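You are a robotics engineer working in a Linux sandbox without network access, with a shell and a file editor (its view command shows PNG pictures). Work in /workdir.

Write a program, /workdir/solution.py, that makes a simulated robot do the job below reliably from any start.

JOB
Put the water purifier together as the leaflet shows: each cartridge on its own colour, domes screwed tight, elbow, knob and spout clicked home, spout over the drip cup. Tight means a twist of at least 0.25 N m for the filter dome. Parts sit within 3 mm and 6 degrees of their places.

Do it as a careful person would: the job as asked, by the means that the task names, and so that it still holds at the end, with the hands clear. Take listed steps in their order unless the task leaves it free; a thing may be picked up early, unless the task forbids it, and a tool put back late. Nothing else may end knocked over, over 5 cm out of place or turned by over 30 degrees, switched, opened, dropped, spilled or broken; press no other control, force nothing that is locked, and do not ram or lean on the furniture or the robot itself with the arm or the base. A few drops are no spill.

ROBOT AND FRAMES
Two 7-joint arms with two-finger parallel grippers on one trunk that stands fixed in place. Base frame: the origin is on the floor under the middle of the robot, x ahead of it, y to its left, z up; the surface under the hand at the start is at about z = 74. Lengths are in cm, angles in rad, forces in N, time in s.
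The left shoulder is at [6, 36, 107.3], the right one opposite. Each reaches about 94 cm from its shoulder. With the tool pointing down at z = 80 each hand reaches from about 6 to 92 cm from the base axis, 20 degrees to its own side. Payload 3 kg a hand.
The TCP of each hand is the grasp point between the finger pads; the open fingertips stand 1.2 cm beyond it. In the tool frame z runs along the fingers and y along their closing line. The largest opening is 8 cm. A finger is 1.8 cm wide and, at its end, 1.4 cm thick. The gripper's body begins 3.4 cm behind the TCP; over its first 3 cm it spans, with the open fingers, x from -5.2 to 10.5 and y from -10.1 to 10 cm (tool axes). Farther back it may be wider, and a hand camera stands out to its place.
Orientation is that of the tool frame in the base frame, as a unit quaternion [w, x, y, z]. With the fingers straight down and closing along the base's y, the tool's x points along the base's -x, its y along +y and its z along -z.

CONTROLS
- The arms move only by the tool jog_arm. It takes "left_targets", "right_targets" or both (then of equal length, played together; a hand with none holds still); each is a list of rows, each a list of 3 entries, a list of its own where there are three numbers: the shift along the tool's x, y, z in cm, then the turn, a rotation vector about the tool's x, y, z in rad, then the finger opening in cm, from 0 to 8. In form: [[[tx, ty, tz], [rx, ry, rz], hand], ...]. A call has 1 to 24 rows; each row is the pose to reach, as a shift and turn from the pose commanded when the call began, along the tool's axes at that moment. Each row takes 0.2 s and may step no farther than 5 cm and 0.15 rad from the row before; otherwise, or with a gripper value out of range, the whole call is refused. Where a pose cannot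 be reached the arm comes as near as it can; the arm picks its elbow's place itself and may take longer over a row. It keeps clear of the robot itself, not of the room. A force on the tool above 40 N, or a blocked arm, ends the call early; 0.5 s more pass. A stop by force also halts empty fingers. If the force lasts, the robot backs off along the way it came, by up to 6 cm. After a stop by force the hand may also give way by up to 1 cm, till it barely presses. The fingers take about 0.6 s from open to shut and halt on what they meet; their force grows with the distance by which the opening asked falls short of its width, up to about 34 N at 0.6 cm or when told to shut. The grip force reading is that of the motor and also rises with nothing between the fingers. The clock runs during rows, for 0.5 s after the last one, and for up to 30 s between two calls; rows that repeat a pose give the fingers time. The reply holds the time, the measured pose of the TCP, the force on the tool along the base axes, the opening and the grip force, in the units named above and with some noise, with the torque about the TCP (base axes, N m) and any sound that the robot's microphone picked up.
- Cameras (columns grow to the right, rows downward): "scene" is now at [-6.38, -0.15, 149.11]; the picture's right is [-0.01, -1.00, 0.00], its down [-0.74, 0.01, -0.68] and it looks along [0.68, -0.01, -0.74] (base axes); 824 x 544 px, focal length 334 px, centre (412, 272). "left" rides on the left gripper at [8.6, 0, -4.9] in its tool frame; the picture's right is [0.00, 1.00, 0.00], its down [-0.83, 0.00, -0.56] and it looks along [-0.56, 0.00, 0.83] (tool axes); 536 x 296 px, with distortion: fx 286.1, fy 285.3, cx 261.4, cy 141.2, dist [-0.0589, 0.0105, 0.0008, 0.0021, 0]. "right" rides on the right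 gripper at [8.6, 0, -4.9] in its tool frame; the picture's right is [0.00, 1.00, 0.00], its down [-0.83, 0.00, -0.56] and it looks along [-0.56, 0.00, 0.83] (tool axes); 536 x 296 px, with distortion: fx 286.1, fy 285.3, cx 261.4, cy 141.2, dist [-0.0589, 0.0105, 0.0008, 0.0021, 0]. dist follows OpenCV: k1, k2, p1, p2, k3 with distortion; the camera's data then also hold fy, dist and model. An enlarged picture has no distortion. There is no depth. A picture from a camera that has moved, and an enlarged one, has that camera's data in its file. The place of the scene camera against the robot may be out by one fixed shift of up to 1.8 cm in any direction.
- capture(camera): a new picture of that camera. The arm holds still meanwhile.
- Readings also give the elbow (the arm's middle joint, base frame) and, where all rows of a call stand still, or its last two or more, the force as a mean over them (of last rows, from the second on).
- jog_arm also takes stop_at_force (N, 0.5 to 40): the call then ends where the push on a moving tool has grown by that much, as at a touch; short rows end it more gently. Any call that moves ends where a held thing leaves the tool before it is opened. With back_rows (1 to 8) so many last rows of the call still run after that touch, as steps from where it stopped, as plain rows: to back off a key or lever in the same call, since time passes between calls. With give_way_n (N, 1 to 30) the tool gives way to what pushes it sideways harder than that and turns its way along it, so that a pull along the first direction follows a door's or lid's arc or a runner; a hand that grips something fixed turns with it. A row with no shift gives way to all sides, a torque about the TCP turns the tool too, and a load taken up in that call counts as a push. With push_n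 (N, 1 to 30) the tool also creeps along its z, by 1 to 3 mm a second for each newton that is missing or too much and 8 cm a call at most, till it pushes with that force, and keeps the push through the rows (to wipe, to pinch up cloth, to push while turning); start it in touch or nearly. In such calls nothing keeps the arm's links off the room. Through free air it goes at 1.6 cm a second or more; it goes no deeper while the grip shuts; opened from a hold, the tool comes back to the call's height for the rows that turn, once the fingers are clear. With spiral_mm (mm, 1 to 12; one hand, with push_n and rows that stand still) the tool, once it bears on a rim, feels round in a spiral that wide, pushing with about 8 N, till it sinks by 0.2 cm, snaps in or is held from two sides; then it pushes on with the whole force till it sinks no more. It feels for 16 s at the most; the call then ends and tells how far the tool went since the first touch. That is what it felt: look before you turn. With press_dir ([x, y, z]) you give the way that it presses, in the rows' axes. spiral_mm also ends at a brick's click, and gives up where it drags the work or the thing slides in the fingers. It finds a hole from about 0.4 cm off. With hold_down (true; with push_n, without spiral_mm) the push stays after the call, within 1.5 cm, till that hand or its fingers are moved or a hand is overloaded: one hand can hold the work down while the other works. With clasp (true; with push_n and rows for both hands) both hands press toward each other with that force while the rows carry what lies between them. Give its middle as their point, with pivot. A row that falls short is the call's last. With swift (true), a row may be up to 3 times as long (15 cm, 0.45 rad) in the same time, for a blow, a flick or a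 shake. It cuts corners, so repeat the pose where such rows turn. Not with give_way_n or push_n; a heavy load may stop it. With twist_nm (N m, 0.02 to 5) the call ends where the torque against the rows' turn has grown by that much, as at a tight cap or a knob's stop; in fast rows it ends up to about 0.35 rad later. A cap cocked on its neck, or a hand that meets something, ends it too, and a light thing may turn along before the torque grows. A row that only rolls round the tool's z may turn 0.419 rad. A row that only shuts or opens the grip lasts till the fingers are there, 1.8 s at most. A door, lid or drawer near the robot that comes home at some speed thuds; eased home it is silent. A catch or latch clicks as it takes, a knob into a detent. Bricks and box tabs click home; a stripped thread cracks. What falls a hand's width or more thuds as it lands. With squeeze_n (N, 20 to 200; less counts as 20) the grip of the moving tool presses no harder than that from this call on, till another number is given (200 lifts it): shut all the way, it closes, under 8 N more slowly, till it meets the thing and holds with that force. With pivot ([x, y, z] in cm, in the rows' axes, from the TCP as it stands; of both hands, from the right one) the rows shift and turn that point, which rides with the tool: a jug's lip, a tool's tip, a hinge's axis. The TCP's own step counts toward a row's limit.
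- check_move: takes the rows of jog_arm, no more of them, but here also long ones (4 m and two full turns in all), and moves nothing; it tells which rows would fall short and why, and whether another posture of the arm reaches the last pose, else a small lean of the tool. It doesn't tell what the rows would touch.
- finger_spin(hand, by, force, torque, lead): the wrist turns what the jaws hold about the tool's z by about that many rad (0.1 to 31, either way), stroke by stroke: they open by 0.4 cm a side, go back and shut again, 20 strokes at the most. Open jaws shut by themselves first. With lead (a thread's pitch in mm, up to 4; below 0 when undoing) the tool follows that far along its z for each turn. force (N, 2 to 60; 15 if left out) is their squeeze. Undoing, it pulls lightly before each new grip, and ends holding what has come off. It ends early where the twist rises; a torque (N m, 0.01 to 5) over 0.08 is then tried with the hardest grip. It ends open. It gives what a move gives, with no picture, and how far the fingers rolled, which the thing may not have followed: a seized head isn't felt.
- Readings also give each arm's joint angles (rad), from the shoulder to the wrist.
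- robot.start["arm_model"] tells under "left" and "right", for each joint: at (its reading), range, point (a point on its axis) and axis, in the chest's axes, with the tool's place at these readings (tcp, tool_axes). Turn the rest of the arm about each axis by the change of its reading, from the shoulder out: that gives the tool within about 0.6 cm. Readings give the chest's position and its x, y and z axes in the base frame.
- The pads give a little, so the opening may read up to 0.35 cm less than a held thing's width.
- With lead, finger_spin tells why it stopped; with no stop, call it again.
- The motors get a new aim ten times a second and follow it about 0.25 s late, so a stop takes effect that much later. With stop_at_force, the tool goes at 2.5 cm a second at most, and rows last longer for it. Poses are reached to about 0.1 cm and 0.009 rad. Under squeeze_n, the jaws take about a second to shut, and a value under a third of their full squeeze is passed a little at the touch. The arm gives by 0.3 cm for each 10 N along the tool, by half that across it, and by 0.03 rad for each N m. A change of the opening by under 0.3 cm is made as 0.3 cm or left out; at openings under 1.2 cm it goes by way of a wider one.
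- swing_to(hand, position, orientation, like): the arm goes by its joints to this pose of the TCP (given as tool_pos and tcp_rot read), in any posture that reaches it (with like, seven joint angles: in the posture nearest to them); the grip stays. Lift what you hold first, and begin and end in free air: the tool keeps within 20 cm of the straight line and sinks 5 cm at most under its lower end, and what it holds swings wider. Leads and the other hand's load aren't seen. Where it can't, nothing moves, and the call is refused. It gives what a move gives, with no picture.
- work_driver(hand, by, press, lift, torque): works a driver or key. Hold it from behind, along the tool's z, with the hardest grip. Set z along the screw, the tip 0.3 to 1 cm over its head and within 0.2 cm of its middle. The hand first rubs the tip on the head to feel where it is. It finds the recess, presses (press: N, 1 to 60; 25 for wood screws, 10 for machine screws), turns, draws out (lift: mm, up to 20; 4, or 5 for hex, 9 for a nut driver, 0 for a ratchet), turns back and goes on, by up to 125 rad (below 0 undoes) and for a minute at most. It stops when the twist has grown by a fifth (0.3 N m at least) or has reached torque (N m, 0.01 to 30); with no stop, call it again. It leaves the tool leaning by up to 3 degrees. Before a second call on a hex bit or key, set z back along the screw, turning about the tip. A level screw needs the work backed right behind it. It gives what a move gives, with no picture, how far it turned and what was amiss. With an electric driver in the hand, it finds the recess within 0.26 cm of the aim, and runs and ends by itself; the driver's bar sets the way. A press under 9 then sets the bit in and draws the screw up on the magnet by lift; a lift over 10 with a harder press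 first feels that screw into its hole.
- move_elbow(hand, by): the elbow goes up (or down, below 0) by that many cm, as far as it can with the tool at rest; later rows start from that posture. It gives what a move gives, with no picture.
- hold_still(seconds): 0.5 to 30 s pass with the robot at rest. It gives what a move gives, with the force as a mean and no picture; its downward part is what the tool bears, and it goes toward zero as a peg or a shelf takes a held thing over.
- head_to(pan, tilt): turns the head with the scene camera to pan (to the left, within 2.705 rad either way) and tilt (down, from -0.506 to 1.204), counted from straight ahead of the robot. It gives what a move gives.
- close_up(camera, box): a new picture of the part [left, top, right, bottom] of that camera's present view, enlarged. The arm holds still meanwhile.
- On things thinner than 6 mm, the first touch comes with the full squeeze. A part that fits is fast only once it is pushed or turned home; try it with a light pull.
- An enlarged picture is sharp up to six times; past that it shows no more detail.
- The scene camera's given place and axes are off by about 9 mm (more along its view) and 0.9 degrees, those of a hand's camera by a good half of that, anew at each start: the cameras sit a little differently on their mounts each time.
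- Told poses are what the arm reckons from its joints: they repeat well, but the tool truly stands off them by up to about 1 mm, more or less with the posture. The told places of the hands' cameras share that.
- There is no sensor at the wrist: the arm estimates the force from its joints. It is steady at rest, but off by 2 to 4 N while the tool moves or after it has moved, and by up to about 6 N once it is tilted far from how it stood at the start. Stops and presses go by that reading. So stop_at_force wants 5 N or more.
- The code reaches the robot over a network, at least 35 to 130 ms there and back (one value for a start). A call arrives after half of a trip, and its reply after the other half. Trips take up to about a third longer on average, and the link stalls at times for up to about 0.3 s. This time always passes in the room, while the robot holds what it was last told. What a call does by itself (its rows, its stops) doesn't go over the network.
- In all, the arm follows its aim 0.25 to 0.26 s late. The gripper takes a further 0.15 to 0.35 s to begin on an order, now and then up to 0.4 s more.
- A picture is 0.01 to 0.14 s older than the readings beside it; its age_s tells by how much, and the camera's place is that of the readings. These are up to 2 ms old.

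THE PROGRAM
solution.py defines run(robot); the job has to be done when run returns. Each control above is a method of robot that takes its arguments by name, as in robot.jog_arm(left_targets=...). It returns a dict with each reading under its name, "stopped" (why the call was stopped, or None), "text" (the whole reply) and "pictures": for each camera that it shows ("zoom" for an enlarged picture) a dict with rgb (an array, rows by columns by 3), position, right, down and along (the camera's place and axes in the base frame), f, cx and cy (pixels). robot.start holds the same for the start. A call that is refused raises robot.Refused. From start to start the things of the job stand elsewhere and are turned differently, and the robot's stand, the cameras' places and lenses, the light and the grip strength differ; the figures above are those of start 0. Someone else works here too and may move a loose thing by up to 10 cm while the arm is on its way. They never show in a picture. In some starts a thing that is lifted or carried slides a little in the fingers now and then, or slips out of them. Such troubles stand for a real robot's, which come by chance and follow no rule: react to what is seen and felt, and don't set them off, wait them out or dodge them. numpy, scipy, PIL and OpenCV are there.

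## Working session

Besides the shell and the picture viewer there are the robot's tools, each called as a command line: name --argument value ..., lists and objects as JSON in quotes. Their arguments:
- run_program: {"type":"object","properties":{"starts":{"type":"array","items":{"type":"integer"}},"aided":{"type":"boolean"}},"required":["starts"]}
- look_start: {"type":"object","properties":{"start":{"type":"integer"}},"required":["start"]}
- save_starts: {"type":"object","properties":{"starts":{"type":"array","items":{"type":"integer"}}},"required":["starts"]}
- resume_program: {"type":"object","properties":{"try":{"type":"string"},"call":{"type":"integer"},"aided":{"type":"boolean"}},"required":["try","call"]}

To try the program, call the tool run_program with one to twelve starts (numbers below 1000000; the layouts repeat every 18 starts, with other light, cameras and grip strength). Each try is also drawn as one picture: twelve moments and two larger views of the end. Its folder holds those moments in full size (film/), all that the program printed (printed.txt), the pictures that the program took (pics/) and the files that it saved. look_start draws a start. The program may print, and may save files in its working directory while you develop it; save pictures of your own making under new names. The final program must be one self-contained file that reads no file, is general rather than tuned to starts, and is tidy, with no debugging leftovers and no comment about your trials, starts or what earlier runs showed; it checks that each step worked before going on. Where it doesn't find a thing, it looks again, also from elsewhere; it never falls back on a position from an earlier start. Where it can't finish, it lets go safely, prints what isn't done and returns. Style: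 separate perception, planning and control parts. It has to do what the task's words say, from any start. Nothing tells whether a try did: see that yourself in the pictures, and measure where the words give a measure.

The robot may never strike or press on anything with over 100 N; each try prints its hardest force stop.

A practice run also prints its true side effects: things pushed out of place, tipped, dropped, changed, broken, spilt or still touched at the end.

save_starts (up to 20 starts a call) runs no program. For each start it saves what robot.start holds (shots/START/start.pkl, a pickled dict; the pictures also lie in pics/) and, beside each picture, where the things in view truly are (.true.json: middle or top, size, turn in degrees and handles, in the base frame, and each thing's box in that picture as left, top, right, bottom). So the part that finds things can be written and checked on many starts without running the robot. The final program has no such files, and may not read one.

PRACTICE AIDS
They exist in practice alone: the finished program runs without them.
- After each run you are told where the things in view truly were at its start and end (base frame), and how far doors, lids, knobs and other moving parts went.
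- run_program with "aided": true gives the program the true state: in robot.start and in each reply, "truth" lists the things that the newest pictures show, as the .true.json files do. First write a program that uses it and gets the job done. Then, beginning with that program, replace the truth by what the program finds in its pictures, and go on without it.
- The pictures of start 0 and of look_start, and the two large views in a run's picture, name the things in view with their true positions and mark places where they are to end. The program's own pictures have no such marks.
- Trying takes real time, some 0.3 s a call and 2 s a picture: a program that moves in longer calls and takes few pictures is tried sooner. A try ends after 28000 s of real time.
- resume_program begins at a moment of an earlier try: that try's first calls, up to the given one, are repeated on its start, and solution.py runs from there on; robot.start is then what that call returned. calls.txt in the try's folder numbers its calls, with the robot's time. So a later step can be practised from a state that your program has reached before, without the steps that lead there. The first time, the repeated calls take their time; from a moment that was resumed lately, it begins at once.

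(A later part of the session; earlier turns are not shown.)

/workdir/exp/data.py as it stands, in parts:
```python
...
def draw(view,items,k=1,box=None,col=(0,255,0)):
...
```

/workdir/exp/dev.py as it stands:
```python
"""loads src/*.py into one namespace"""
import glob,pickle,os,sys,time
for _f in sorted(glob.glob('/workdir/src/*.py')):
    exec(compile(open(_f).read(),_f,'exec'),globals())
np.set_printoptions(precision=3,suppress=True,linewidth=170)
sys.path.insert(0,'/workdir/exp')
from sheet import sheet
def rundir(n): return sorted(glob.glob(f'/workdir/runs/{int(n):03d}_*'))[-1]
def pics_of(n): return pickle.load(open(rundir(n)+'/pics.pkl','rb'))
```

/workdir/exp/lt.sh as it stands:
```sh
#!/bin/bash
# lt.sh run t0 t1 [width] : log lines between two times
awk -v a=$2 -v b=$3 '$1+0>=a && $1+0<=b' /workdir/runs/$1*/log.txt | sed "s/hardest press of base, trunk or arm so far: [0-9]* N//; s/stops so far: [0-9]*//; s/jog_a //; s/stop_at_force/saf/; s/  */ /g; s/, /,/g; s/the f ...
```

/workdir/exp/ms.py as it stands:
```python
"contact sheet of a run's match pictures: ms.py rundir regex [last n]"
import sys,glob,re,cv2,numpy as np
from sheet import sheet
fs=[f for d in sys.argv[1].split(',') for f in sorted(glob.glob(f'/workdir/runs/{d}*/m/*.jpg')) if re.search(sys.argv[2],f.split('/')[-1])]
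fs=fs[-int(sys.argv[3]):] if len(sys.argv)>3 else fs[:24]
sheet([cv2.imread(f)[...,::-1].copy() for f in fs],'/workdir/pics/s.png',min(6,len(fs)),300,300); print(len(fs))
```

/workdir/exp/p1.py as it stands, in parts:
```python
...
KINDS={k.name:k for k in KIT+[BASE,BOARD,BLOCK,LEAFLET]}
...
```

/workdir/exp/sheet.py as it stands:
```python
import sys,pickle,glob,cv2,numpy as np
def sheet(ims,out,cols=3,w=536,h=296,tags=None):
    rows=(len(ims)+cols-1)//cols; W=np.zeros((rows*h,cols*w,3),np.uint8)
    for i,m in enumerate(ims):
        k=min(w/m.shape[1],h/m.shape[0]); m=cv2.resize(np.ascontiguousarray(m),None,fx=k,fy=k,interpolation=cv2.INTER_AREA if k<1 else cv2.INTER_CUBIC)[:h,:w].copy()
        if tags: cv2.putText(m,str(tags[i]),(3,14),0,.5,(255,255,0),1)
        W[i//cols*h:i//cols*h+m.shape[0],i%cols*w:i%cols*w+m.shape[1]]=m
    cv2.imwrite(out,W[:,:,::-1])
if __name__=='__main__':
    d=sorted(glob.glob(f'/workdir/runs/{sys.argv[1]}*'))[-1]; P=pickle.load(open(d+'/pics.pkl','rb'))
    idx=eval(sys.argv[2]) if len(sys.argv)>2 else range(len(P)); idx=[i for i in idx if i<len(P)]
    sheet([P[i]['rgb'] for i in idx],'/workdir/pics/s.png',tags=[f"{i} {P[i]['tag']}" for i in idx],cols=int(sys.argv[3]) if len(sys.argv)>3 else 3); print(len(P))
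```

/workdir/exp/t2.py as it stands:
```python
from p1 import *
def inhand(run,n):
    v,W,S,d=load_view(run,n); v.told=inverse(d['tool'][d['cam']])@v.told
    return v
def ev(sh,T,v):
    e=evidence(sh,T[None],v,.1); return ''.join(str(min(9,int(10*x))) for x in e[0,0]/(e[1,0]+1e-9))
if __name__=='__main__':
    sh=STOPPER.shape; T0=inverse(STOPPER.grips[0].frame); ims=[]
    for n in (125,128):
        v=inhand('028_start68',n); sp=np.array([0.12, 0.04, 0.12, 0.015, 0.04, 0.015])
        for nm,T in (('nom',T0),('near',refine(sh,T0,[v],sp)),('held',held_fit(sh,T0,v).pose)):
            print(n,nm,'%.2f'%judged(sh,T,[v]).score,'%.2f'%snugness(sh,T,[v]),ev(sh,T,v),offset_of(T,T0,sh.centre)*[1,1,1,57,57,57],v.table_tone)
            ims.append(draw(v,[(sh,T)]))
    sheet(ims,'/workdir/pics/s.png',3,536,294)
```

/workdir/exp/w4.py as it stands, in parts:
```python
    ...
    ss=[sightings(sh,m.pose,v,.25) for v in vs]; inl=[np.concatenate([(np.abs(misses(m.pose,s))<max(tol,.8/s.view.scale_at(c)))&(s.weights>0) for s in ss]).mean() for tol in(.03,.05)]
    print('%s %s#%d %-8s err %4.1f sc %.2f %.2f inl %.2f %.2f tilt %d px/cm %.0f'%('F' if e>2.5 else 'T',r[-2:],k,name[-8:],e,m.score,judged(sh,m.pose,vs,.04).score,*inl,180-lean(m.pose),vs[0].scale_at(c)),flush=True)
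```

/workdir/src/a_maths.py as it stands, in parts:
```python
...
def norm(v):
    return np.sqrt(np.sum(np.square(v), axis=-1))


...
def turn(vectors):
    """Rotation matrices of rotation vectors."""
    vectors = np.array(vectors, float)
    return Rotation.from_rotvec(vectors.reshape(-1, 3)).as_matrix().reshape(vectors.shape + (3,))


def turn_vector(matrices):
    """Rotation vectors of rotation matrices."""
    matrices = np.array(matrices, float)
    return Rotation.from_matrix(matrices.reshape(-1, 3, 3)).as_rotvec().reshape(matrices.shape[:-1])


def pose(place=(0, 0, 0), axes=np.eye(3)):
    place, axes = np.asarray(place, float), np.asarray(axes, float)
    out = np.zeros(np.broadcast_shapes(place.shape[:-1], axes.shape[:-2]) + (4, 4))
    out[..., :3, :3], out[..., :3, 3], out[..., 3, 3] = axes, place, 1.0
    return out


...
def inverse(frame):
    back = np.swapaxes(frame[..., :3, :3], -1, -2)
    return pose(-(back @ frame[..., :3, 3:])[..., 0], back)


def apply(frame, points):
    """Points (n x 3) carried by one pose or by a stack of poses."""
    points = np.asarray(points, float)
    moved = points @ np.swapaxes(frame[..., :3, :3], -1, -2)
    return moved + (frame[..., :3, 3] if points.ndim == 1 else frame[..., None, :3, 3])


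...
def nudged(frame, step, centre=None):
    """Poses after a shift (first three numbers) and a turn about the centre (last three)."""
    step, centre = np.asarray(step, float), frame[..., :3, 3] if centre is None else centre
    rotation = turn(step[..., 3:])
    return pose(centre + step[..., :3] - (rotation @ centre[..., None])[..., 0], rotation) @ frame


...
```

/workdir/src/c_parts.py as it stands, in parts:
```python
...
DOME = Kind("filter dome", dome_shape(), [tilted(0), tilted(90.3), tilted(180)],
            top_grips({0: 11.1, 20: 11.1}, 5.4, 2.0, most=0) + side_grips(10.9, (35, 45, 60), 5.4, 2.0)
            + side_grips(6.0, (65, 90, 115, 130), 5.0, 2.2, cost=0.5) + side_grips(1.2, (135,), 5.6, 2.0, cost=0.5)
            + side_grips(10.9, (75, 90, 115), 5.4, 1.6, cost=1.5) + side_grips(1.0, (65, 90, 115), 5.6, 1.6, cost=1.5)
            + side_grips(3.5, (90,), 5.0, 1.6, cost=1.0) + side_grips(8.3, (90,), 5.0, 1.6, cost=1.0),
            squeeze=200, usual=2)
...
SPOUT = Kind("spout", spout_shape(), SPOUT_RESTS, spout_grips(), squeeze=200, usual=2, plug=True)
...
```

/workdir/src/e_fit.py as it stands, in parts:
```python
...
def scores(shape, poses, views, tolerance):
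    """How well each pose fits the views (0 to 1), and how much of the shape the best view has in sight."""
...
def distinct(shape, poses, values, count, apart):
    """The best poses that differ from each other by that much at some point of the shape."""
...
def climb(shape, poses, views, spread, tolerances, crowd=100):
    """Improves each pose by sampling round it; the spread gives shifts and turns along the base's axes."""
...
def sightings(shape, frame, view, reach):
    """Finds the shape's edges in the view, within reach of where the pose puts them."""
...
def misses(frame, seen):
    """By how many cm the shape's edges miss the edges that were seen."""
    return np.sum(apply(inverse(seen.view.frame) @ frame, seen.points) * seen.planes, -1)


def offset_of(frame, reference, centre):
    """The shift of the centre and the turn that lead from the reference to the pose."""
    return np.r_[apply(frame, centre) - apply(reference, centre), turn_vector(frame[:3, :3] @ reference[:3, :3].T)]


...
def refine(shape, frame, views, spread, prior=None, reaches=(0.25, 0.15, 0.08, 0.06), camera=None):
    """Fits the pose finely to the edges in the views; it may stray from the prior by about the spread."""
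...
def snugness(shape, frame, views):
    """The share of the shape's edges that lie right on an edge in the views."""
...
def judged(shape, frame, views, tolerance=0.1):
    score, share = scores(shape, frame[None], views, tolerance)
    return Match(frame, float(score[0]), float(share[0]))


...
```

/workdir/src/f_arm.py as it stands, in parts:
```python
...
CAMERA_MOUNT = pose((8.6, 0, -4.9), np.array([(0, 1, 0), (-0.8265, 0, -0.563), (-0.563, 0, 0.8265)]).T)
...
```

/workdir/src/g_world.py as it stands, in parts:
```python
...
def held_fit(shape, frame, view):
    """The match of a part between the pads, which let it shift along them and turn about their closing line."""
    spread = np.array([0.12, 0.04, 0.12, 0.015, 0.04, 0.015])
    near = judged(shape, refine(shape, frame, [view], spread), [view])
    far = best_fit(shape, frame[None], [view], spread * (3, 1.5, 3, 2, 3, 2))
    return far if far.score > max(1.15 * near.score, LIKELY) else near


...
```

```bash
cd /workdir/exp && cat > t3.py <<'EOF'
"in-hand dataset: near vs far"
from t2 import *
import re
def cases(pat):
    for d in sorted(glob.glob(f'/workdir/runs/{pat}*')):
        g=None
        for l in open(d+'/log.txt'):
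            m=re.match(r' *\d+ PLAN .* \| (\D+) [\d.]+ (left|right) grip (\d+)',l)
            if m and int(m.group(3))<len(KINDS[m.group(1)].grips): g=KINDS[m.group(1)].grips[int(m.group(3))]; first=True
            m=re.match(r' *\d+ in hand #(\d+) (\D+) ',l)
            if m: yield d.split('/')[-1],int(m.group(1)),KINDS[m.group(2)],g,first; first=False
if __name__=='__main__':
    ims=[]
    for run,n,K,g,first in cases('028'):
        if (run[-2:],n) in (('68',106),('68',128),('68',253),('64',125),('64',313),('64',322)):
            v=inhand(run,n); sh=K.shape; T0=inverse(g.frame); sp=np.array([0.12, 0.04, 0.12, 0.015, 0.04, 0.015])
            for nm,T in (('near',refine(sh,T0,[v],sp)),('held',held_fit(sh,T0,v).pose)):
                print(n,nm,'%.2f'%judged(sh,T,[v]).score,'%.2f'%snugness(sh,T,[v]),ev(sh,T,v),(offset_of(T,T0,sh.centre)*[1,1,1,57,57,57]).round(2),v.table_tone)
                ims.append(draw(v,[(sh,T)]))
    sheet(ims,'/workdir/pics/s.png',4,450,247)
EOF
export OMP_NUM_THREADS=1 OPENBLAS_NUM_THREADS=1; python3 t3.py
```

```text
125 near 0.39 0.68 9814799 [ 0.04 -0.04  0.06 -0.19  0.19 -0.16] [ 4.251  0.505 -0.097]
125 held 0.51 0.89 9808999 [ 0.11 -0.03  0.03  1.13 -8.19  0.02] [ 4.251  0.505 -0.097]
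313 near 0.42 1.00 9099979 [-0.04  0.01  0.   -0.05  1.38 -0.2 ] [ 4.373  0.505 -0.097]
313 held 0.52 0.96 9969979 [ 0.01  0.07  0.42 -5.77  3.17  0.37] [ 4.373  0.505 -0.097]
322 near 0.38 0.94 0077898 [-0.07 -0.02 -0.02  0.24 -0.21 -0.22] [ 4.493  0.701 -0.093]
322 held 0.38 0.94 0077898 [-0.07 -0.02 -0.02  0.24 -0.21 -0.22] [ 4.493  0.701 -0.093]
106 near 0.40 0.87 8654986 [ 0.04 -0.04  0.05  0.06 -0.44  0.  ] [ 4.418  0.509 -0.109]
106 held 0.40 0.87 8654986 [ 0.04 -0.04  0.05  0.06 -0.44  0.  ] [ 4.418  0.509 -0.109]
128 near 0.40 1.00 9799949 [ 0.   -0.01  0.04 -0.    0.02  0.  ] [ 4.437  0.509 -0.109]
128 held 0.49 0.50 5666699 [-0.29  0.02  0.82  0.62 20.23 -1.51] [ 4.437  0.509 -0.109]
253 near 0.48 0.84 9999959 [ 0.03  0.01  0.01 -0.05  0.56  0.01] [ 4.228  0.625 -0.087]
253 held 0.48 0.84 9999959 [ 0.03  0.01  0.01 -0.05  0.56  0.01] [ 4.228  0.625 -0.087]
```

View /workdir/pics/s.png

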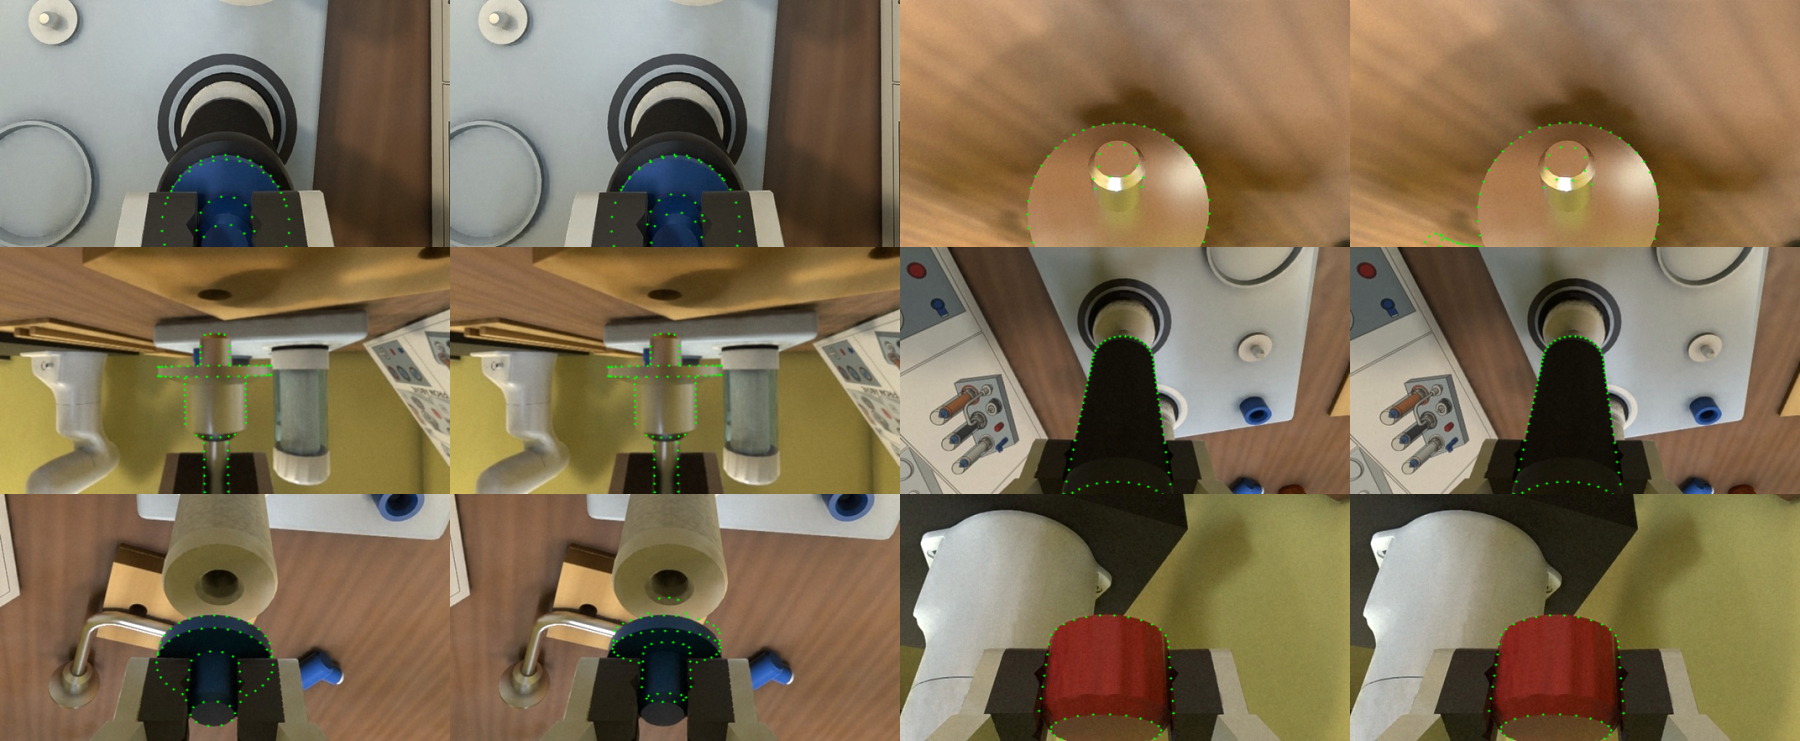

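```bash
cd /workdir/exp && cat > t4.py <<'EOF'
from t3 import *
print(CAMERA_MOUNT.round(3))
for run,n,K,g,first in cases('028'):
    d=pickle.load(open(glob.glob(f'/workdir/runs/{run}*/v/{n:03d}.pkl')[0],'rb'))
    told=pose(d['position'],turn(turn_vector(np.column_stack([d['right'],d['down'],d['along']]))))
    o=offset_of(inverse(d['tool'][d['cam']])@told,CAMERA_MOUNT,np.zeros(3))*[1,1,1,57,57,57]
    if np.abs(o[:3]-[0,0,0]).max()>.09 or n%25==0: print(run[-2:],n,d['cam'],first,o.round(2),d.get('age_s'))
print(d.keys(), d['position'], d['right'])
EOF
python3 t4.py | head -50; grep -n "CAMERA_MOUNT =" -A3 ../src/*.py
```

```text
[[ 0.    -0.826 -0.563  8.6  ]
 [ 1.     0.     0.     0.   ]
 [ 0.    -0.563  0.826 -4.9  ]
 [ 0.     0.     0.     1.   ]]
59 48 right True [-0.12  0.09  0.08 -0.01  0.1   0.02] 0.049
59 51 right False [-0.09  0.05  0.08 -0.   -0.01  0.01] 0.023
59 62 right False [-0.09  0.04  0.12  0.02  0.01  0.07] 0.05
59 70 right True [-0.11  0.03  0.09  0.01  0.05  0.01] 0.033
59 81 right True [-0.08  0.02  0.11 -0.1   0.02 -0.05] 0.052
59 84 right False [-0.1   0.03  0.06  0.07  0.12 -0.02] 0.02
59 92 right True [-0.04  0.06  0.1  -0.06 -0.    0.01] 0.05
59 95 right False [-0.08  0.02  0.11  0.01 -0.01 -0.07] 0.026
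59 103 right True [-0.11  0.06  0.07 -0.06  0.05 -0.08] 0.035
59 106 right False [-0.1   0.03  0.09  0.05  0.08 -0.04] 0.03
59 114 right True [-0.04  0.03  0.09 -0.    0.1   0.03] 0.038
59 117 right False [-0.12  0.05  0.14 -0.04  0.   -0.02] 0.025
59 125 left True [ 0.   -0.01 -0.07  0.04  0.01 -0.  ] 0.034
59 139 right False [-0.09  0.06  0.11 -0.02  0.1  -0.02] 0.022
59 147 right True [-0.09  0.06  0.1   0.03  0.01  0.06] 0.036
59 150 right False [-0.04  0.04  0.1  -0.08  0.06 -0.03] 0.022
59 160 right True [-0.09  0.04  0.06  0.02  0.07  0.05] 0.02
59 171 right False [-0.08  0.06  0.11 -0.    0.02 -0.01] 0.025
59 173 right False [-0.1   0.03  0.1   0.08 -0.02 -0.04] 0.032
59 233 right False [-0.08  0.03  0.09  0.04  0.17  0.03] 0.026
59 243 right True [-0.07  0.01  0.11  0.05 -0.01  0.06] 0.021
59 256 right False [-0.09  0.05  0.07  0.07  0.05  0.04] 0.048
59 275 left False [ 0.01 -0.03 -0.06 -0.01  0.04 -0.02] 0.026
59 286 right False [-0.06  0.07  0.1   0.07  0.03 -0.01] 0.047
59 294 right True [-0.1   0.03  0.07 -0.06  0.08  0.05] 0.029
59 297 right False [-0.1   0.04  0.09  0.07  0.04 -0.01] 0.044
59 305 right True [-0.07  0.05  0.1   0.    0.11 -0.03] 0.052
59 307 right False [-0.09  0.04  0.1  -0.    0.04  0.04] 0.041
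59 323 right True [-0.1   0.04  0.08  0.01  0.05  0.01] 0.031
60 54 right False [-0.1   0.06  0.14  0.09  0.03 -0.07] 0.022
60 65 right False [-0.1   0.01  0.1  -0.03 -0.   -0.1 ] 0.026
60 76 right False [-0.06 -0.01  0.15  0.01  0.06 -0.16] 0.03
60 134 right True [-0.1   0.07  0.03  0.04 -0.02 -0.04] 0.049
60 137 right False [-0.06  0.04  0.13  0.01  0.03 -0.07] 0.032
60 145 right True [-0.06  0.06  0.12  0.02 -0.03 -0.08] 0.03
60 156 right True [-0.06  0.06  0.1   0.05  0.01 -0.12] 0.043
60 159 right False [-0.07  0.02  0.11  0.04  0.02 -0.09] 0.046
60 167 right True [-0.07  0.05  0.11  0.04  0.06 -0.  ] 0.051
60 170 right False [-0.12  0.03  0.13  0.03 -0.08 -0.02] 0.026
60 178 right True [-0.1   0.02  0.09 -0.08 -0.   -0.11] 0.02
60 181 right False [-0.1   0.05  0.1   0.04 -0.06 -0.11] 0.023
60 192 right False [-0.06  0.07  0.12  0.   -0.06 -0.01] 0.027
60 194 right False [-0.09 -0.01  0.09 -0.07  0.   -0.08] 0.046
60 202 right True [-0.07  0.03  0.1   0.04 -0.05 -0.06] 0.03
60 207 right False [-0.07  0.06  0.1   0.04 -0.04 -0.08] 0.044
60 215 right True [-0.15  0.01  0.07 -0.07  0.16 -0.08] 0.043
../src/f_arm.py:5:CAMERA_MOUNT = pose((8.6, 0, -4.9), np.array([(0, 1, 0), (-0.8265, 0, -0.563), (-0.563, 0, 0.8265)]).T)
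../src/f_arm.py-6-EASY_POSTURE = np.array([0, 0.1, 0, 2.1, 0, 1.0, -0.8])
../src/f_arm.py-7-JOINT_WEIGHTS = np.array([1.0, 1.0, 1.0, 0.8, 0.5, 0.5, 0.35])
../src/f_arm.py-8-
```

```bash
cd /workdir/exp && cat > t5.py <<'EOF'
"simulated slides"
from t3 import *
import dev
SP=np.array([0.12, 0.04, 0.12, 0.015, 0.04, 0.015])
def slides(frame):
    steps=np.array([(x,0,z,0,t,0) for x in np.arange(-1,1.1,.25) for z in np.arange(-.5,1.3,.25) for t in np.arange(-.3,.31,.05)])
    return nudged(frame,steps,np.zeros(3))
def newfit(shape,frame,view,enough=.8,margin=.15):
    fits=[refine(shape,frame,[view],SP)]
    if snugness(shape,fits[0],[view])<enough:
        g=slides(frame)
        st=distinct(shape,g,scores(shape,g,[view],.2)[0],5,.4)
        fits+=[refine(shape,s,[view],SP) for s in climb(shape,st,[view],SP,(.15,.12,.1),50)]
    def worth(T):
        o=offset_of(T,frame,apply(inverse(frame),np.zeros(3)))
        return snugness(shape,T,[view])+margin*(T is fits[0])-.08*norm(o*(1,2,1,6,3,6))
    return max(fits,key=worth)
def err(T,T0):
    d=inverse(T0)@T; return norm(d[:2,3]),abs(d[2,3]),np.degrees(np.arccos(min(1,d[2,2])))
if __name__=='__main__':
    rng=np.random.default_rng(1); res={}
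    C=[c for c in cases('028')]
    for i,(run,n,K,g,first) in enumerate(C):
        if i%2!=int(sys.argv[1]): continue
        v=inhand(run,n); sh=K.shape; T0=refine(sh,inverse(g.frame),[v],SP); T0=refine(sh,T0,[v],SP)
        for mode in ('none','slide'):
            P=inverse(g.frame)
            if mode=='slide':
                a=rng.uniform(0,np.pi); m=rng.uniform(.2,.7); P=nudged(T0,-np.array([m*np.cos(a),0,m*np.sin(a),0,rng.normal()*.08,0]),np.zeros(3))
            for nm,f in (('old',lambda: held_fit(sh,P,v).pose),('new',lambda: newfit(sh,P,v)),('new2',lambda: newfit(sh,P,v,.9,.08))):
                res.setdefault((K.name[-7:],mode,nm),[]).append((*err(f(),T0),int(run[-2:]),n))
    pickle.dump(res,open('/tmp/t5_%s.pkl'%sys.argv[1],'wb'))
EOF
cat > t5s.py <<'EOF'
import pickle,numpy as np
R={}
for i in (0,1):
    for k,v in pickle.load(open('/tmp/t5_%d.pkl'%i,'rb')).items(): R.setdefault(k,[]).extend(v)
for K in dict.fromkeys(k[0] for k in R):
    s=K.ljust(8)
    for k,v in R.items():
        if k[0]==K: v=np.array(v); s+=' %s/%s %d:%d(%.2f)'%(k[1][0],k[2],len(v),(v[:,0]>.2).sum(),v[:,0].max())
    print(s)
EOF
export OMP_NUM_THREADS=1 OPENBLAS_NUM_THREADS=1; time (python3 t5.py 0 & python3 t5.py 1; wait); python3 t5s.py
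```

```text
ng ring  n/old 24:2(0.36) n/new 24:1(0.25) n/new2 24:2(0.27) s/old 24:4(0.37) s/new 24:2(0.39) s/new2 24:3(0.41)
rtridge  n/old 28:5(0.47) n/new 28:0(0.06) n/new2 28:0(0.13) s/old 28:6(0.52) s/new 28:2(0.29) s/new2 28:2(0.31)
stopper  n/old 29:3(0.50) n/new 29:0(0.11) n/new2 29:1(0.25) s/old 29:7(0.91) s/new 29:9(0.84) s/new2 29:9(0.84)
er dome  n/old 66:2(0.53) n/new 66:1(0.29) n/new2 66:1(0.28) s/old 66:25(1.83) s/new 66:14(1.17) s/new2 66:8(1.06)
knob     n/old 10:0(0.12) n/new 10:0(0.03) n/new2 10:1(0.57) s/old 10:2(0.25) s/new 10:6(0.46) s/new2 10:6(0.83)
e elbow  n/old 21:1(0.42) n/new 21:0(0.04) n/new2 21:0(0.04) s/old 21:4(0.47) s/new 21:5(0.47) s/new2 21:5(0.47)
rip cup  n/old 10:0(0.03) n/new 10:0(0.03) n/new2 10:0(0.03) s/old 10:1(0.36) s/new 10:0(0.16) s/new2 10:0(0.12)
ip grid  n/old 8:0(0.06) n/new 8:0(0.06) n/new2 8:0(0.05) s/old 8:2(0.28) s/new 8:2(0.28) s/new2 8:1(0.26)
spout    n/old 25:0(0.08) n/new 25:0(0.09) n/new2 25:0(0.09) s/old 25:16(1.38) s/new 25:16(1.38) s/new2 25:16(2.24)
real	0m49.757s
user	1m37.546s
sys	0m0.499s
```

```bash
cd /workdir/exp && python3 - <<'EOF'
s=open('t5.py').read()
s=s.replace("def err(T,T0):","""def fine(shape,T,view):
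    seen=sightings(shape,T,view,.15); m=misses(T,seen)
    return np.mean(1/(1+(m/(.03+shape.blur/15))**2)*(seen.weights>0)) if len(m) else 0
def newfit2(shape,frame,view,margin=.08,pen=.06,W=(5,1,5,1,5,1)):
    fits=[refine(shape,frame,[view],SP)]
    g=slides(frame)
    st=distinct(shape,g,scores(shape,g,[view],.15)[0],8,.3)
    fits+=[refine(shape,s,[view],SP*W,frame) for s in [frame,*st]]
    def worth(T):
        o=offset_of(T,frame,apply(inverse(frame),np.zeros(3)))
        return fine(shape,T,view)+margin*(T is fits[0])-pen*norm(o*(1,2,1,6,3,6))
    return max(fits,key=worth)
def err(T,T0):""")
s=s.replace("(('old',lambda: held_fit(sh,P,v).pose),('new',lambda: newfit(sh,P,v)),('new2',lambda: newfit(sh,P,v,.9,.08)))","(('a',lambda: newfit2(sh,P,v)),('b',lambda: newfit2(sh,P,v,.04)),('near',lambda: refine(sh,P,[v],SP)))")
open('t5.py','w').write(s)
EOF
export OMP_NUM_THREADS=1 OPENBLAS_NUM_THREADS=1; time (python3 t5.py 0 & python3 t5.py 1; wait); python3 t5s.py
```

```text
ng ring  n/a 24:0(0.17) n/b 24:1(0.30) n/near 24:0(0.07) s/a 24:2(0.29) s/b 24:2(0.29) s/near 24:14(0.53)
rtridge  n/a 28:0(0.20) n/b 28:0(0.20) n/near 28:0(0.06) s/a 28:1(0.21) s/b 28:1(0.21) s/near 28:10(1.14)
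stopper  n/a 29:0(0.10) n/b 29:0(0.10) n/near 29:0(0.08) s/a 29:1(0.25) s/b 29:1(0.25) s/near 29:17(0.76)
er dome  n/a 66:2(0.37) n/b 66:2(0.37) n/near 66:0(0.19) s/a 66:4(0.45) s/b 66:4(0.45) s/near 66:45(2.83)
knob     n/a 10:0(0.03) n/b 10:1(0.28) n/near 10:0(0.03) s/a 10:3(0.49) s/b 10:3(0.49) s/near 10:7(0.42)
e elbow  n/a 21:0(0.04) n/b 21:0(0.19) n/near 21:0(0.04) s/a 21:1(0.47) s/b 21:0(0.15) s/near 21:9(0.50)
rip cup  n/a 10:0(0.06) n/b 10:0(0.06) n/near 10:0(0.03) s/a 10:0(0.08) s/b 10:0(0.05) s/near 10:2(0.37)
ip grid  n/a 8:0(0.06) n/b 8:0(0.06) n/near 8:0(0.06) s/a 8:0(0.02) s/b 8:0(0.02) s/near 8:4(0.72)
spout    n/a 25:0(0.09) n/b 25:4(0.42) n/near 25:0(0.09) s/a 25:12(1.32) s/b 25:10(1.32) s/near 25:18(1.38)
real	1m1.724s
user	2m2.283s
sys	0m0.195s
```

```bash
cd /workdir/exp && python3 - <<'EOF'
from t5 import *
R={}
for i in (0,1):
    for k,v in pickle.load(open('/tmp/t5_%d.pkl'%i,'rb')).items(): R.setdefault(k,[]).extend(v)
G={(int(r[-2:]),n):[x is g for x in K.grips].index(True) for r,n,K,g,f in cases('028')}
for k in (('er dome','none','a'),('spout','slide','a'),('knob','slide','a')):
    print(k,[(v[3],v[4],G[v[3],v[4]],round(v[0],2),round(v[2])) for v in R[k] if v[0]>.2 or k[0]=='spout'])
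ims=[]
for run,n,K,g,first in cases('028'):
    if (K is SPOUT and g is K.grips[0] and first) or (K is DOME and any(v[3:]==(int(run[-2:]),n) and v[0]>.2 for v in R['er dome','none','a'])):
        v=inhand(run,n); sh=K.shape; T=refine(sh,inverse(g.frame),[v],SP); ims.append(draw(v,[(sh,T)])); T2=newfit2(sh,inverse(g.frame),v)
        print(n,'%.2f %.2f'%(fine(sh,T,v),fine(sh,T2,v)),(offset_of(T2,T,sh.centre)*[1,1,1,57,57,57]).round(2))
        if K is DOME: ims.append(draw(v,[(sh,T2)]))
sheet(ims,'/workdir/pics/s.png',4,450,247)
EOF
```

```text
('er dome', 'none', 'a') [(64, 146, 8, np.float64(0.37), 2), (68, 232, 6, np.float64(0.28), 1)]
('spout', 'slide', 'a') [(59, 307, 40, np.float64(1.32), 1), (59, 316, 1, np.float64(0.09), 2), (59, 326, 0, np.float64(0.03), 1), (60, 302, 13, np.float64(0.27), 7), (60, 311, 2, np.float64(0.46), 3), (60, 321, 0, np.float64(0.13), 3), (64, 313, 6, np.float64(0.03), 3), (64, 322, 2, np.float64(0.23), 2), (64, 332, 0, np.float64(0.0), 0), (68, 323, 15, np.float64(0.42), 2), (68, 331, 2, np.float64(0.29), 0), (68, 336, 2, np.float64(0.06), 3), (68, 346, 0, np.float64(0.09), 3), (59, 305, 40, np.float64(1.01), 1), (59, 313, 1, np.float64(0.06), 0), (59, 323, 0, np.float64(0.04), 2), (60, 300, 13, np.float64(0.22), 0), (60, 308, 2, np.float64(0.45), 4), (60, 318, 0, np.float64(0.29), 2), (64, 311, 6, np.float64(0.0), 0), (64, 319, 2, np.float64(0.42), 2), (64, 329, 0, np.float64(0.01), 1), (68, 325, 15, np.float64(0.13), 1), (68, 334, 2, np.float64(0.44), 3), (68, 343, 0, np.float64(0.11), 2)]
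('knob', 'slide', 'a') [(60, 244, 0, np.float64(0.49), 8), (68, 253, 2, np.float64(0.23), 4), (60, 247, 0, np.float64(0.4), 2)]
323 0.66 0.66 [0. 0. 0. 0. 0. 0.]
318 0.65 0.65 [0. 0. 0. 0. 0. 0.]
146 0.58 0.71 [-0.12 -0.05  0.15  0.22 -0.86 -0.4 ]
329 0.67 0.67 [0. 0. 0. 0. 0. 0.]
232 0.36 0.55 [ 0.05 -0.01  0.29  0.22 -0.76 -0.21]
343 0.66 0.66 [0. 0. 0. 0. 0. 0.]
```

```bash
cd /workdir && python3 - <<'EOF'
import re,glob,numpy as np
for d in sorted(glob.glob('runs/028*')):
    home=False; out=[]
    for l in open(d+'/log.txt'):
        if re.match(r' *\d+ home',l): home=l.split()[-1]
        m=re.match(r' *(\d+) glance #(\d+) (\D+) ([\d.]+) sh([\d.]+) sn([\d.]+) (e\d+) .* tilt (\d+)(?: moved (.*))?',l)
        if m and home:
            mv=np.array(eval(m.group(9))); out.append('%s#%s L%s %s/%s/%s d%.2f'%(m.group(3)[-4:],m.group(2),home,m.group(4)[1:],m.group(5)[:3],m.group(6)[1:],np.linalg.norm(mv[:3]))); home=False
    print(d[-2:],' | '.join(out))
EOF
```

```text
59 ring#53 L-0.06 .62/0.6/.96 d0.16 | ring#64 L-0.12 .50/0.6/.79 d0.10 | ring#75 L-0.13 .59/0.6/.83 d0.08 | idge#86 L-0.39 .51/1.0/.79 d0.13 | idge#97 L-0.05 .64/1.0/.91 d0.05 | idge#108 L0.05 .74/1.0/.85 d0.06 | pper#119 L-0.17 .77/1.0/.79 d0.13 | pper#130 L-0.02 .76/0.9/.83 d0.07 | pper#141 L-0.14 .38/0.9/.91 d0.06 | dome#154 L-0.85 .39/0.8/.72 d0.16 | dome#175 L-2.90 .10/0.8/.28 d0.10 | dome#196 L-1.35 .43/0.8/.72 d0.09 | dome#237 L-0.75 .45/0.8/.77 d0.09 | knob#248 L-0.10 .55/1.0/.74 d0.14 | lbow#277 L-0.01 .63/1.0/.92 d0.05 |  cup#288 L-0.06 .60/0.8/.85 d0.14 | grid#299 L-0.06 .75/1.0/.90 d0.13 | pout#328 L-0.12 .70/1.0/.90 d0.05
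60 ring#56 L-0.13 .56/0.6/.75 d0.05 | ring#67 L-0.13 .48/0.6/.81 d0.05 | ring#78 L-0.20 .60/0.6/.92 d0.09 | idge#125 L0.05 .50/0.9/.81 d0.11 | idge#139 L-0.02 .72/1.0/.86 d0.03 | idge#150 L0.05 .74/1.0/.87 d0.03 | pper#161 L-0.11 .74/1.0/.93 d0.09 | pper#172 L-0.09 .87/1.0/.84 d0.02 | pper#183 L-0.10 .73/1.0/.97 d0.10 | dome#196 L-1.14 .43/0.8/.77 d0.19 | dome#209 L-1.10 .53/0.8/.74 d0.06 | dome#238 L-1.08 .45/0.8/.78 d0.02 | knob#249 L0.12 .57/1.0/.88 d0.10 | lbow#272 L-0.04 .61/1.0/.84 d0.06 |  cup#283 L-0.04 .75/1.0/.78 d0.11 | grid#294 L-0.02 .42/0.5/.99 d0.10 | pout#323 L-0.13 .70/1.0/.89 d0.01
64 ring#48 L-0.06 .56/0.6/.81 d0.06 | ring#59 L-0.07 .50/0.6/.85 d0.08 | ring#70 L-0.08 .65/0.6/.87 d0.06 | idge#81 L-0.05 .54/1.0/.85 d0.15 | idge#92 L0.06 .59/1.0/.89 d0.07 | idge#103 L0.05 .71/1.0/.88 d0.09 | pper#114 L0.03 .76/1.0/.94 d0.08 | pper#127 L0.17 .87/1.0/.98 d0.16 | pper#138 L0.05 .64/1.0/.83 d0.02 | dome#159 L-1.20 .42/0.8/.75 d0.04 | dome#188 L-1.23 .51/0.8/.72 d0.05 | dome#235 L-1.24 .59/0.8/.82 d0.12 | knob#254 L-0.02 .57/1.0/.93 d0.09 | lbow#283 L0.07 .62/1.0/.89 d0.12 |  cup#294 L0.07 .65/0.8/.88 d0.13 | grid#305 L0.07 .76/1.0/.89 d0.08 | pout#334 L-0.06 .68/1.0/.87 d0.05
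68 ring#64 L-0.12 .62/0.6/.92 d0.10 | ring#75 L-0.17 .52/0.6/.88 d0.06 | ring#86 L-0.14 .61/0.6/.98 d0.19 | idge#97 L-0.35 .60/1.0/.73 d0.13 | idge#108 L-0.12 .62/1.0/.93 d0.05 | idge#119 L0.01 .73/1.0/.85 d0.11 | pper#130 L0.10 .53/1.0/.51 d0.17 | pper#141 L-0.16 .84/1.0/.71 d0.10 | pper#168 L-0.07 .46/0.9/.89 d0.12 | dome#189 L-0.59 .38/0.8/.55 d0.17 | dome#218 L-0.86 .43/0.8/.73 d0.08 | dome#247 L-0.98 .48/0.8/.76 d0.16 | base#258 L0.05 .54/0.7/.86 d0.16 | knob#266 L-0.08 .61/1.0/.81 d0.16 | lbow#287 L-0.01 .63/1.0/.89 d0.05 |  cup#306 L-0.09 .74/1.0/.76 d0.07 | grid#317 L-0.05 .41/0.5/.95 d0.11 | pout#348 L-0.17 .68/1.0/.89 d0.06
```

```bash
cd /workdir && grep -h "finge" runs/028*/log.txt | cut -c1-420; grep -n "finge" runs/028_start59/log.txt | cut -c1-20; sed -n 410,424p runs/028_start59/calls.txt | cut -c1-200
```

```text
1204     finge r  {'by': 24.0, 'force': 20.0, 'torque': 0.4, 'lead': 3.0} [60.43, -12.09, 89.01] F [1.7, 1.8, -1.2] w 6.78 fingers rolled: 19.024 strokes: 7
1353     finge r  {'by': 24.0, 'force': 20.0, 'torque': 0.4, 'lead': 3.0} [60.39, -12.03, 88.88] F [0.1, 0.3, -0.4] w 6.69 fingers rolled: 3.421 strokes: 4 stopped: the twist at the wrist rose to the torque asked for
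2000     finge r  {'by': 24.0, 'force': 20.0, 'torque': 0.4, 'lead': 3.0} [62.14, -21.97, 89.43] F [4.5, 2.0, -5.0] w 7.95 stopped: the force on the tool changed by as much as was asked; the commanded pose is now the measured one fingers rolled: 8.936 strokes: 6
2334     finge r  {'by': 24.0, 'force': 20.0, 'torque': 0.4, 'lead': 3.0} [60.92, -23.58, 86.97] F [-0.2, 0.2, 0.1] w 8.01 fingers rolled: 7.871 strokes: 5
2574     finge r  {'by': 24.0, 'force': 20.0, 'torque': 0.4, 'lead': 3.0} [60.89, -23.57, 86.82] F [-1.1, 0.7, 0.0] w 6.66 fingers rolled: 10.664 strokes: 6 stopped: the twist at the wrist rose to the torque asked for
2740     finge r  {'by': 24.0, 'force': 20.0, 'torque': 0.4, 'lead': 3.0} [60.81, -23.59, 88.39] F [0.3, 0.5, -2.2] w 6.69 fingers rolled: 0.017 strokes: 2 stopped: the twist at the wrist rose to the torque asked for
3296     finge r  {'by': 24.0, 'force': 20.0, 'torque': 0.4, 'lead': 3.0} [61.23, -33.62, 89.18] F [1.1, 0.9, 1.5] w 6.69 fingers rolled: 19.024 strokes: 7
3457     finge r  {'by': 24.0, 'force': 20.0, 'torque': 0.4, 'lead': 3.0} [61.24, -33.59, 89.03] F [0.9, 2.1, -0.4] w 6.61 fingers rolled: 3.194 strokes: 4 stopped: the twist at the wrist rose to the torque asked for
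1640     finge r  {'by': 24.0, 'force': 20.0, 'torque': 0.4, 'lead': 3.0} [65.75, -17.29, 88.74] F [0.2, -1.0, -0.1] w 6.63 fingers rolled: 18.85 strokes: 7
1762     finge r  {'by': 24.0, 'force': 20.0, 'torque': 0.4, 'lead': 3.0} [65.73, -17.21, 88.59] F [0.4, -0.4, -1.2] w 6.61 fingers rolled: 3.316 strokes: 4 stopped: the twist at the wrist rose to the torque asked for
2141     finge r  {'by': 24.0, 'force': 20.0, 'torque': 0.4, 'lead': 3.0} [66.32, -27.16, 88.69] F [-0.5, -1.3, -0.3] w 6.73 fingers rolled: 18.85 strokes: 7
2255     finge r  {'by': 24.0, 'force': 20.0, 'torque': 0.4, 'lead': 3.0} [66.36, -27.3, 88.57] F [0.1, -1.1, 0.3] w 6.61 fingers rolled: 2.478 strokes: 3 stopped: the twist at the wrist rose to the torque asked for
2837     finge r  {'by': 24.0, 'force': 20.0, 'torque': 0.4, 'lead': 3.0} [66.96, -37.12, 88.75] F [-0.7, -0.1, -0.2] w 6.57 fingers rolled: 18.675 strokes: 7
2961     finge r  {'by': 24.0, 'force': 20.0, 'torque': 0.4, 'lead': 3.0} [66.94, -37.12, 88.6] F [0.0, 0.0, 1.3] w 6.58 fingers rolled: 3.194 strokes: 4 stopped: the twist at the wrist rose to the torque asked for
1368     finge r  {'by': 24.0, 'force': 20.0, 'torque': 0.4, 'lead': 3.0} [63.86, -8.73, 88.6] F [0.5, 1.4, 0.1] w 6.78 fingers rolled: 19.199 strokes: 7
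1520     finge r  {'by': 24.0, 'force': 20.0, 'torque': 0.4, 'lead': 3.0} [63.83, -8.82, 88.46] F [0.0, -0.5, -0.2] w 6.77 fingers rolled: 3.386 strokes: 4 stopped: the twist at the wrist rose to the torque asked for
2087     finge r  {'by': 24.0, 'force': 20.0, 'torque': 0.4, 'lead': 3.0} [63.97, -18.76, 88.61] F [-0.1, 1.2, 0.5] w 6.67 fingers rolled: 19.199 strokes: 7
2208     finge r  {'by': 24.0, 'force': 20.0, 'torque': 0.4, 'lead': 3.0} [63.9, -18.73, 88.49] F [0.4, 0.0, 0.2] w 6.59 fingers rolled: 2.356 strokes: 3 stopped: the twist at the wrist rose to the torque asked for
2909     finge r  {'by': 24.0, 'force': 20.0, 'torque': 0.4, 'lead': 3.0} [63.98, -28.76, 88.63] F [0.1, 1.3, 0.7] w 6.58 fingers rolled: 19.024 strokes: 7
3011     finge r  {'by': 24.0, 'force': 20.0, 'torque': 0.4, 'lead': 3.0} [63.97, -28.73, 88.53] F [-0.7, 0.4, 0.0] w 6.64 fingers rolled: 2.461 strokes: 3 stopped: the twist at the wrist rose to the torque asked for
1461     finge r  {'by': 24.0, 'force': 20.0, 'torque': 0.4, 'lead': 3.0} [64.98, -13.81, 89.08] F [2.1, 0.4, 0.4] w 6.74 fingers rolled: 9.669 strokes: 6 stopped: the twist at the wrist rose to the torque asked for
1941     finge r  {'by': 24.0, 'force': 20.0, 'torque': 0.4, 'lead': 3.0} [64.67, -23.81, 88.9] F [2.6, 1.0, 0.5] w 6.71 fingers rolled: 18.85 strokes: 7
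2088     finge r  {'by': 24.0, 'force': 20.0, 'torque': 0.4, 'lead': 3.0} [64.6, -23.89, 88.87] F [2.5, 1.4, 0.7] w 6.71 fingers rolled: 3.316 strokes: 4 stopped: the twist at the wrist rose to the torque asked for
2592     finge r  {'by': 24.0, 'force': 20.0, 'torque': 0.4, 'lead': 3.0} [64.36, -33.84, 88.9] F [2.3, 0.4, 0.0] w 6.67 fingers rolled: 18.675 strokes: 7
2737     finge r  {'by': 24.0, 'force': 20.0, 'torque': 0.4, 'lead': 3.0} [64.37, -33.81, 88.75] F [2.9, 0.5, 0.8] w 6.74 fingers rolled: 3.142 strokes: 4 stopped: the twist at the wrist rose to the torque asked for
352:1204     finge r
353:1353     finge r
410:2000     finge r
411:2334     finge r
412:2574     finge r
470:2740     finge r
609:3296     finge r
610:3457     finge r
410 655.7 s jog_arm
411 655.8 s close_up
412 655.9 s close_up
413 656.8 s jog_arm
414 661.8 s jog_arm
415 663.2 s jog_arm
416 663.2 s close_up
417 663.4 s close_up
418 664.3 s jog_arm
419 666.1 s jog_arm
420 737.8 s finger_spin
421 805.4 s finger_spin
422 865.5 s finger_spin
423 866.9 s jog_arm
424 868.1 s jog_arm
```

```bash
cd /workdir && bash exp/lt.sh 028_start59 1600 2010 150 | tail -22; cat build.py; cat > exp/main_spin.py <<'EOF'
def run(robot):
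    def show(tag, r):
        print(tag, r['clock'], r['right_tool_pos'], r['right_tcp_rot'], 'F', r['right_ft_force'], 'M', r['right_moment'], 'w', r['right_width'], r['right_gripper_force'], r['right_joint angles'], r['text'].split('head pan, tilt')[-1][16:].replace('\n', ' ')[:200])
    def pics(n):
        p = robot.capture(camera='right')['pictures']['right']; cv2.imwrite('h%d.png' % n, np.asarray(p['rgb'])[..., ::-1])
        p = robot.close_up(camera='scene', box=[390, 160, 596, 296])['pictures']['zoom']; cv2.imwrite('s%d.png' % n, np.asarray(p['rgb'])[..., ::-1])
    show('start', robot.start); pics(0)
    for i in range(4):
        show('spin', robot.finger_spin(hand='right', by=2.7, force=20.0, torque=0.4, lead=3.0)); pics(i + 1)
EOF
cp exp/main_spin.py /tmp/ms.py; (echo "import cv2, numpy as np"; cat exp/main_spin.py) > solution.py
```

```text
2000 finge r {'by': 24.0,'force': 20.0,'torque': 0.4,'lead': 3.0} [62.14,-21.97,89.43] F [4.5,2.0,-5.0] w 7.95 stopped: FORCE fingers rolled: 8.936 st
"python3 build.py [final | exp/main.py]"
import glob,sys
final=sys.argv[1:]==['final']
parts=[]
for f in sorted(glob.glob('/workdir/src/*.py')):
    if final and f.endswith('z_dev.py'): continue
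    s=open(f).read()
    if final: s=''.join(l for l in s.splitlines(True) if not l.rstrip().endswith('# DEV'))
    parts.append(s.strip('\n'))
if sys.argv[1:] and not final: parts.append(open(sys.argv[1]).read())
open('/workdir/solution.py','w').write('\n\n\n'.join(parts)+'\n')
```

resume_program --try "028_start59" --call 419 --aided true

```text
start 59: the program ran to its end; ended at 738 s after 14 calls; force stops 0; side effects: none; picture: runs/029_start59/film.png
truly, at the start (base frame, cm): purifier base middle [56.9, -22.4, 77.1], turned -85.0 degrees; sealing ring middle [37.8, -9.2, 75.7], turned -89.0 degrees; sediment cartridge middle [42.1, 11.0, 78.2], turned 77.0 degrees; cartridge stopper middle [44.0, -43.9, 75.3], turned -85.0 degrees; sealing ring middle [37.9, -16.7, 75.7], turned -89.0 degrees; carbon cartridge middle [50.1, 6.9, 78.2], turned 69.0 degrees; cartridge stopper middle [31.4, -31.9, 75.3], turned -29.0 degrees; sealing ring middle [38.1, -24.2, 75.7], turned -89.0 degrees; mineral cartridge middle [30.7, 2.5, 78.2], turned -99.0 degrees; cartridge stopper middle [50.2, -45.9, 75.3], turned -68.0 degrees; drip cup middle [56.8, -57.3, 74.9], turned -20.0 degrees; drip grid middle [47.3, -55.5, 75.1], turned 67.0 degrees; filter dome middle [66.0, -55.0, 76.7], turned 177.0 degrees; filter dome middle [57.2, -47.2, 80.2], turned -72.0 degrees; filter dome middle [74.2, -48.4, 76.7], turned -162.0 degrees; hose elbow middle [42.2, -1.3, 75.0], turned -34.0 degrees
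truly, at the end (base frame, cm): purifier base middle [56.7, -22.3, 77.1], turned -85.0 degrees; sealing ring middle [60.3, -11.8, 77.0], turned -130.0 degrees; sediment cartridge middle [60.3, -11.9, 82.8], turned 39.0 degrees; sealing ring middle [61.4, -21.9, 77.0], turned -149.0 degrees; carbon cartridge middle [61.3, -21.9, 82.8], turned 1.0 degrees; sealing ring middle [62.3, -31.9, 77.0], turned -145.0 degrees; mineral cartridge middle [62.2, -31.9, 82.8], turned 157.0 degrees; cartridge stopper middle [62.2, -31.8, 87.4], turned -20.0 degrees; drip cup middle [56.8, -57.3, 74.9], turned -20.0 degrees; drip grid middle [47.3, -55.5, 75.1], turned 67.0 degrees; filter dome middle [61.3, -21.9, 84.0], turned -77.0 degrees; filter dome middle [60.3, -11.9, 83.5], turned 130.0 degrees; filter dome middle [74.2, -48.4, 76.7], turned -162.0 degrees; hose elbow middle [42.2, -1.3, 75.0], turned -34.0 degrees; curved spout middle [64.3, 12.1, 75.3], turned -104.0 degrees; tap knob middle [43.1, -48.9, 75.5], turned -89.0 degrees
start 666.1 [61.25, -22.13, 89.63] [0.002, -0.523, 0.853, 0.003] F [0.0, 1.5, -2.5] M [-0.15, 0.0, 0.15] w 5.29 29.9 [-0.052, 0.325, 0.3, 2.147, -0.14, 0.686, -0.759] ]
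spin 683.0 [61.16, -22.08, 89.49] [-0.004, -0.248, 0.969, 0.003] F [-1.0, 0.7, 0.8] M [0.15, -0.2, 0.16] w 6.75 0.0 [0.049, 0.319, 0.199, 2.143, -0.089, 0.693, -0.194] ] fingers rolled: 2.705 strokes: 3
spin 701.2 [61.34, -21.99, 89.41] [-0.001, 0.047, 0.999, 0.006] F [0.0, 0.7, -1.7] M [0.1, -0.1, -0.04] w 6.72 0.1 [0.14, 0.319, 0.106, 2.145, -0.033, 0.679, 0.361] ] fingers rolled: 2.705 strokes: 3
spin 719.4 [61.31, -22.01, 89.44] [-0.004, 0.341, 0.94, 0.011] F [0.5, 0.1, -1.1] M [0.17, 0.03, 0.18] w 6.83 0.1 [0.707, 0.353, -0.468, 2.142, 0.281, 0.696, 0.745] ] fingers rolled: 2.705 strokes: 3
spin 737.9 [61.31, -21.95, 89.37] [-0.007, 0.6, 0.8, 0.007] F [0.6, 0.2, -0.9] M [0.19, -0.02, 0.11] w 6.72 0.1 [0.67, 0.349, -0.428, 2.14, 0.255, 0.696, 1.354] ] fingers rolled: 2.705 strokes: 2
```

```bash
cd /workdir && cat > exp/main_spin2.py <<'EOF'
import cv2, numpy as np
def run(robot):
    def show(tag, r):
        print(tag, r['clock'], r['right_tool_pos'], 'F', r['right_ft_force'], 'M', r['right_moment'], 'w', r['right_width'], np.round(r['right_joint angles'], 1).tolist(), r['text'].split('head pan, tilt')[-1][17:].replace('\n', ' ')[:110])
        return r
    def roll(angle, step, opening, lead=.3, **o):
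        n = int(np.ceil(abs(angle) / step)); a = np.linspace(0, angle, n + 1)[1:]
        return robot.jog_arm(right_targets=[[[0, 0, lead * x / 6.283], [0, 0, x], opening] for x in a], **o)
    def fingers(w, **o): return robot.jog_arm(right_targets=[[[0, 0, 0], [0, 0, 0], w]] * 2, **o)
    r = show('start', robot.start); total = 0
    for i in range(7):
        fingers(6.6)
        r = show('back', roll(-(r['right_joint angles'][6] + 3.2), .4, 6.6, 0))
        r = show('shut', fingers(0.0)); q = r['right_joint angles'][6]
        r = show('turn', roll(4.8, .2, 0.0, twist_nm=.3))
        if r['stopped']: break
    show('still', robot.hold_still(seconds=1))
    show('open', fingers(6.6)); show('shut', fingers(0.0))
    for i in range(5): show('creep', roll(.03, .01, 0.0))
    show('open', fingers(6.6))
EOF
cp exp/main_spin2.py solution.py
```

```text
(no output)
```

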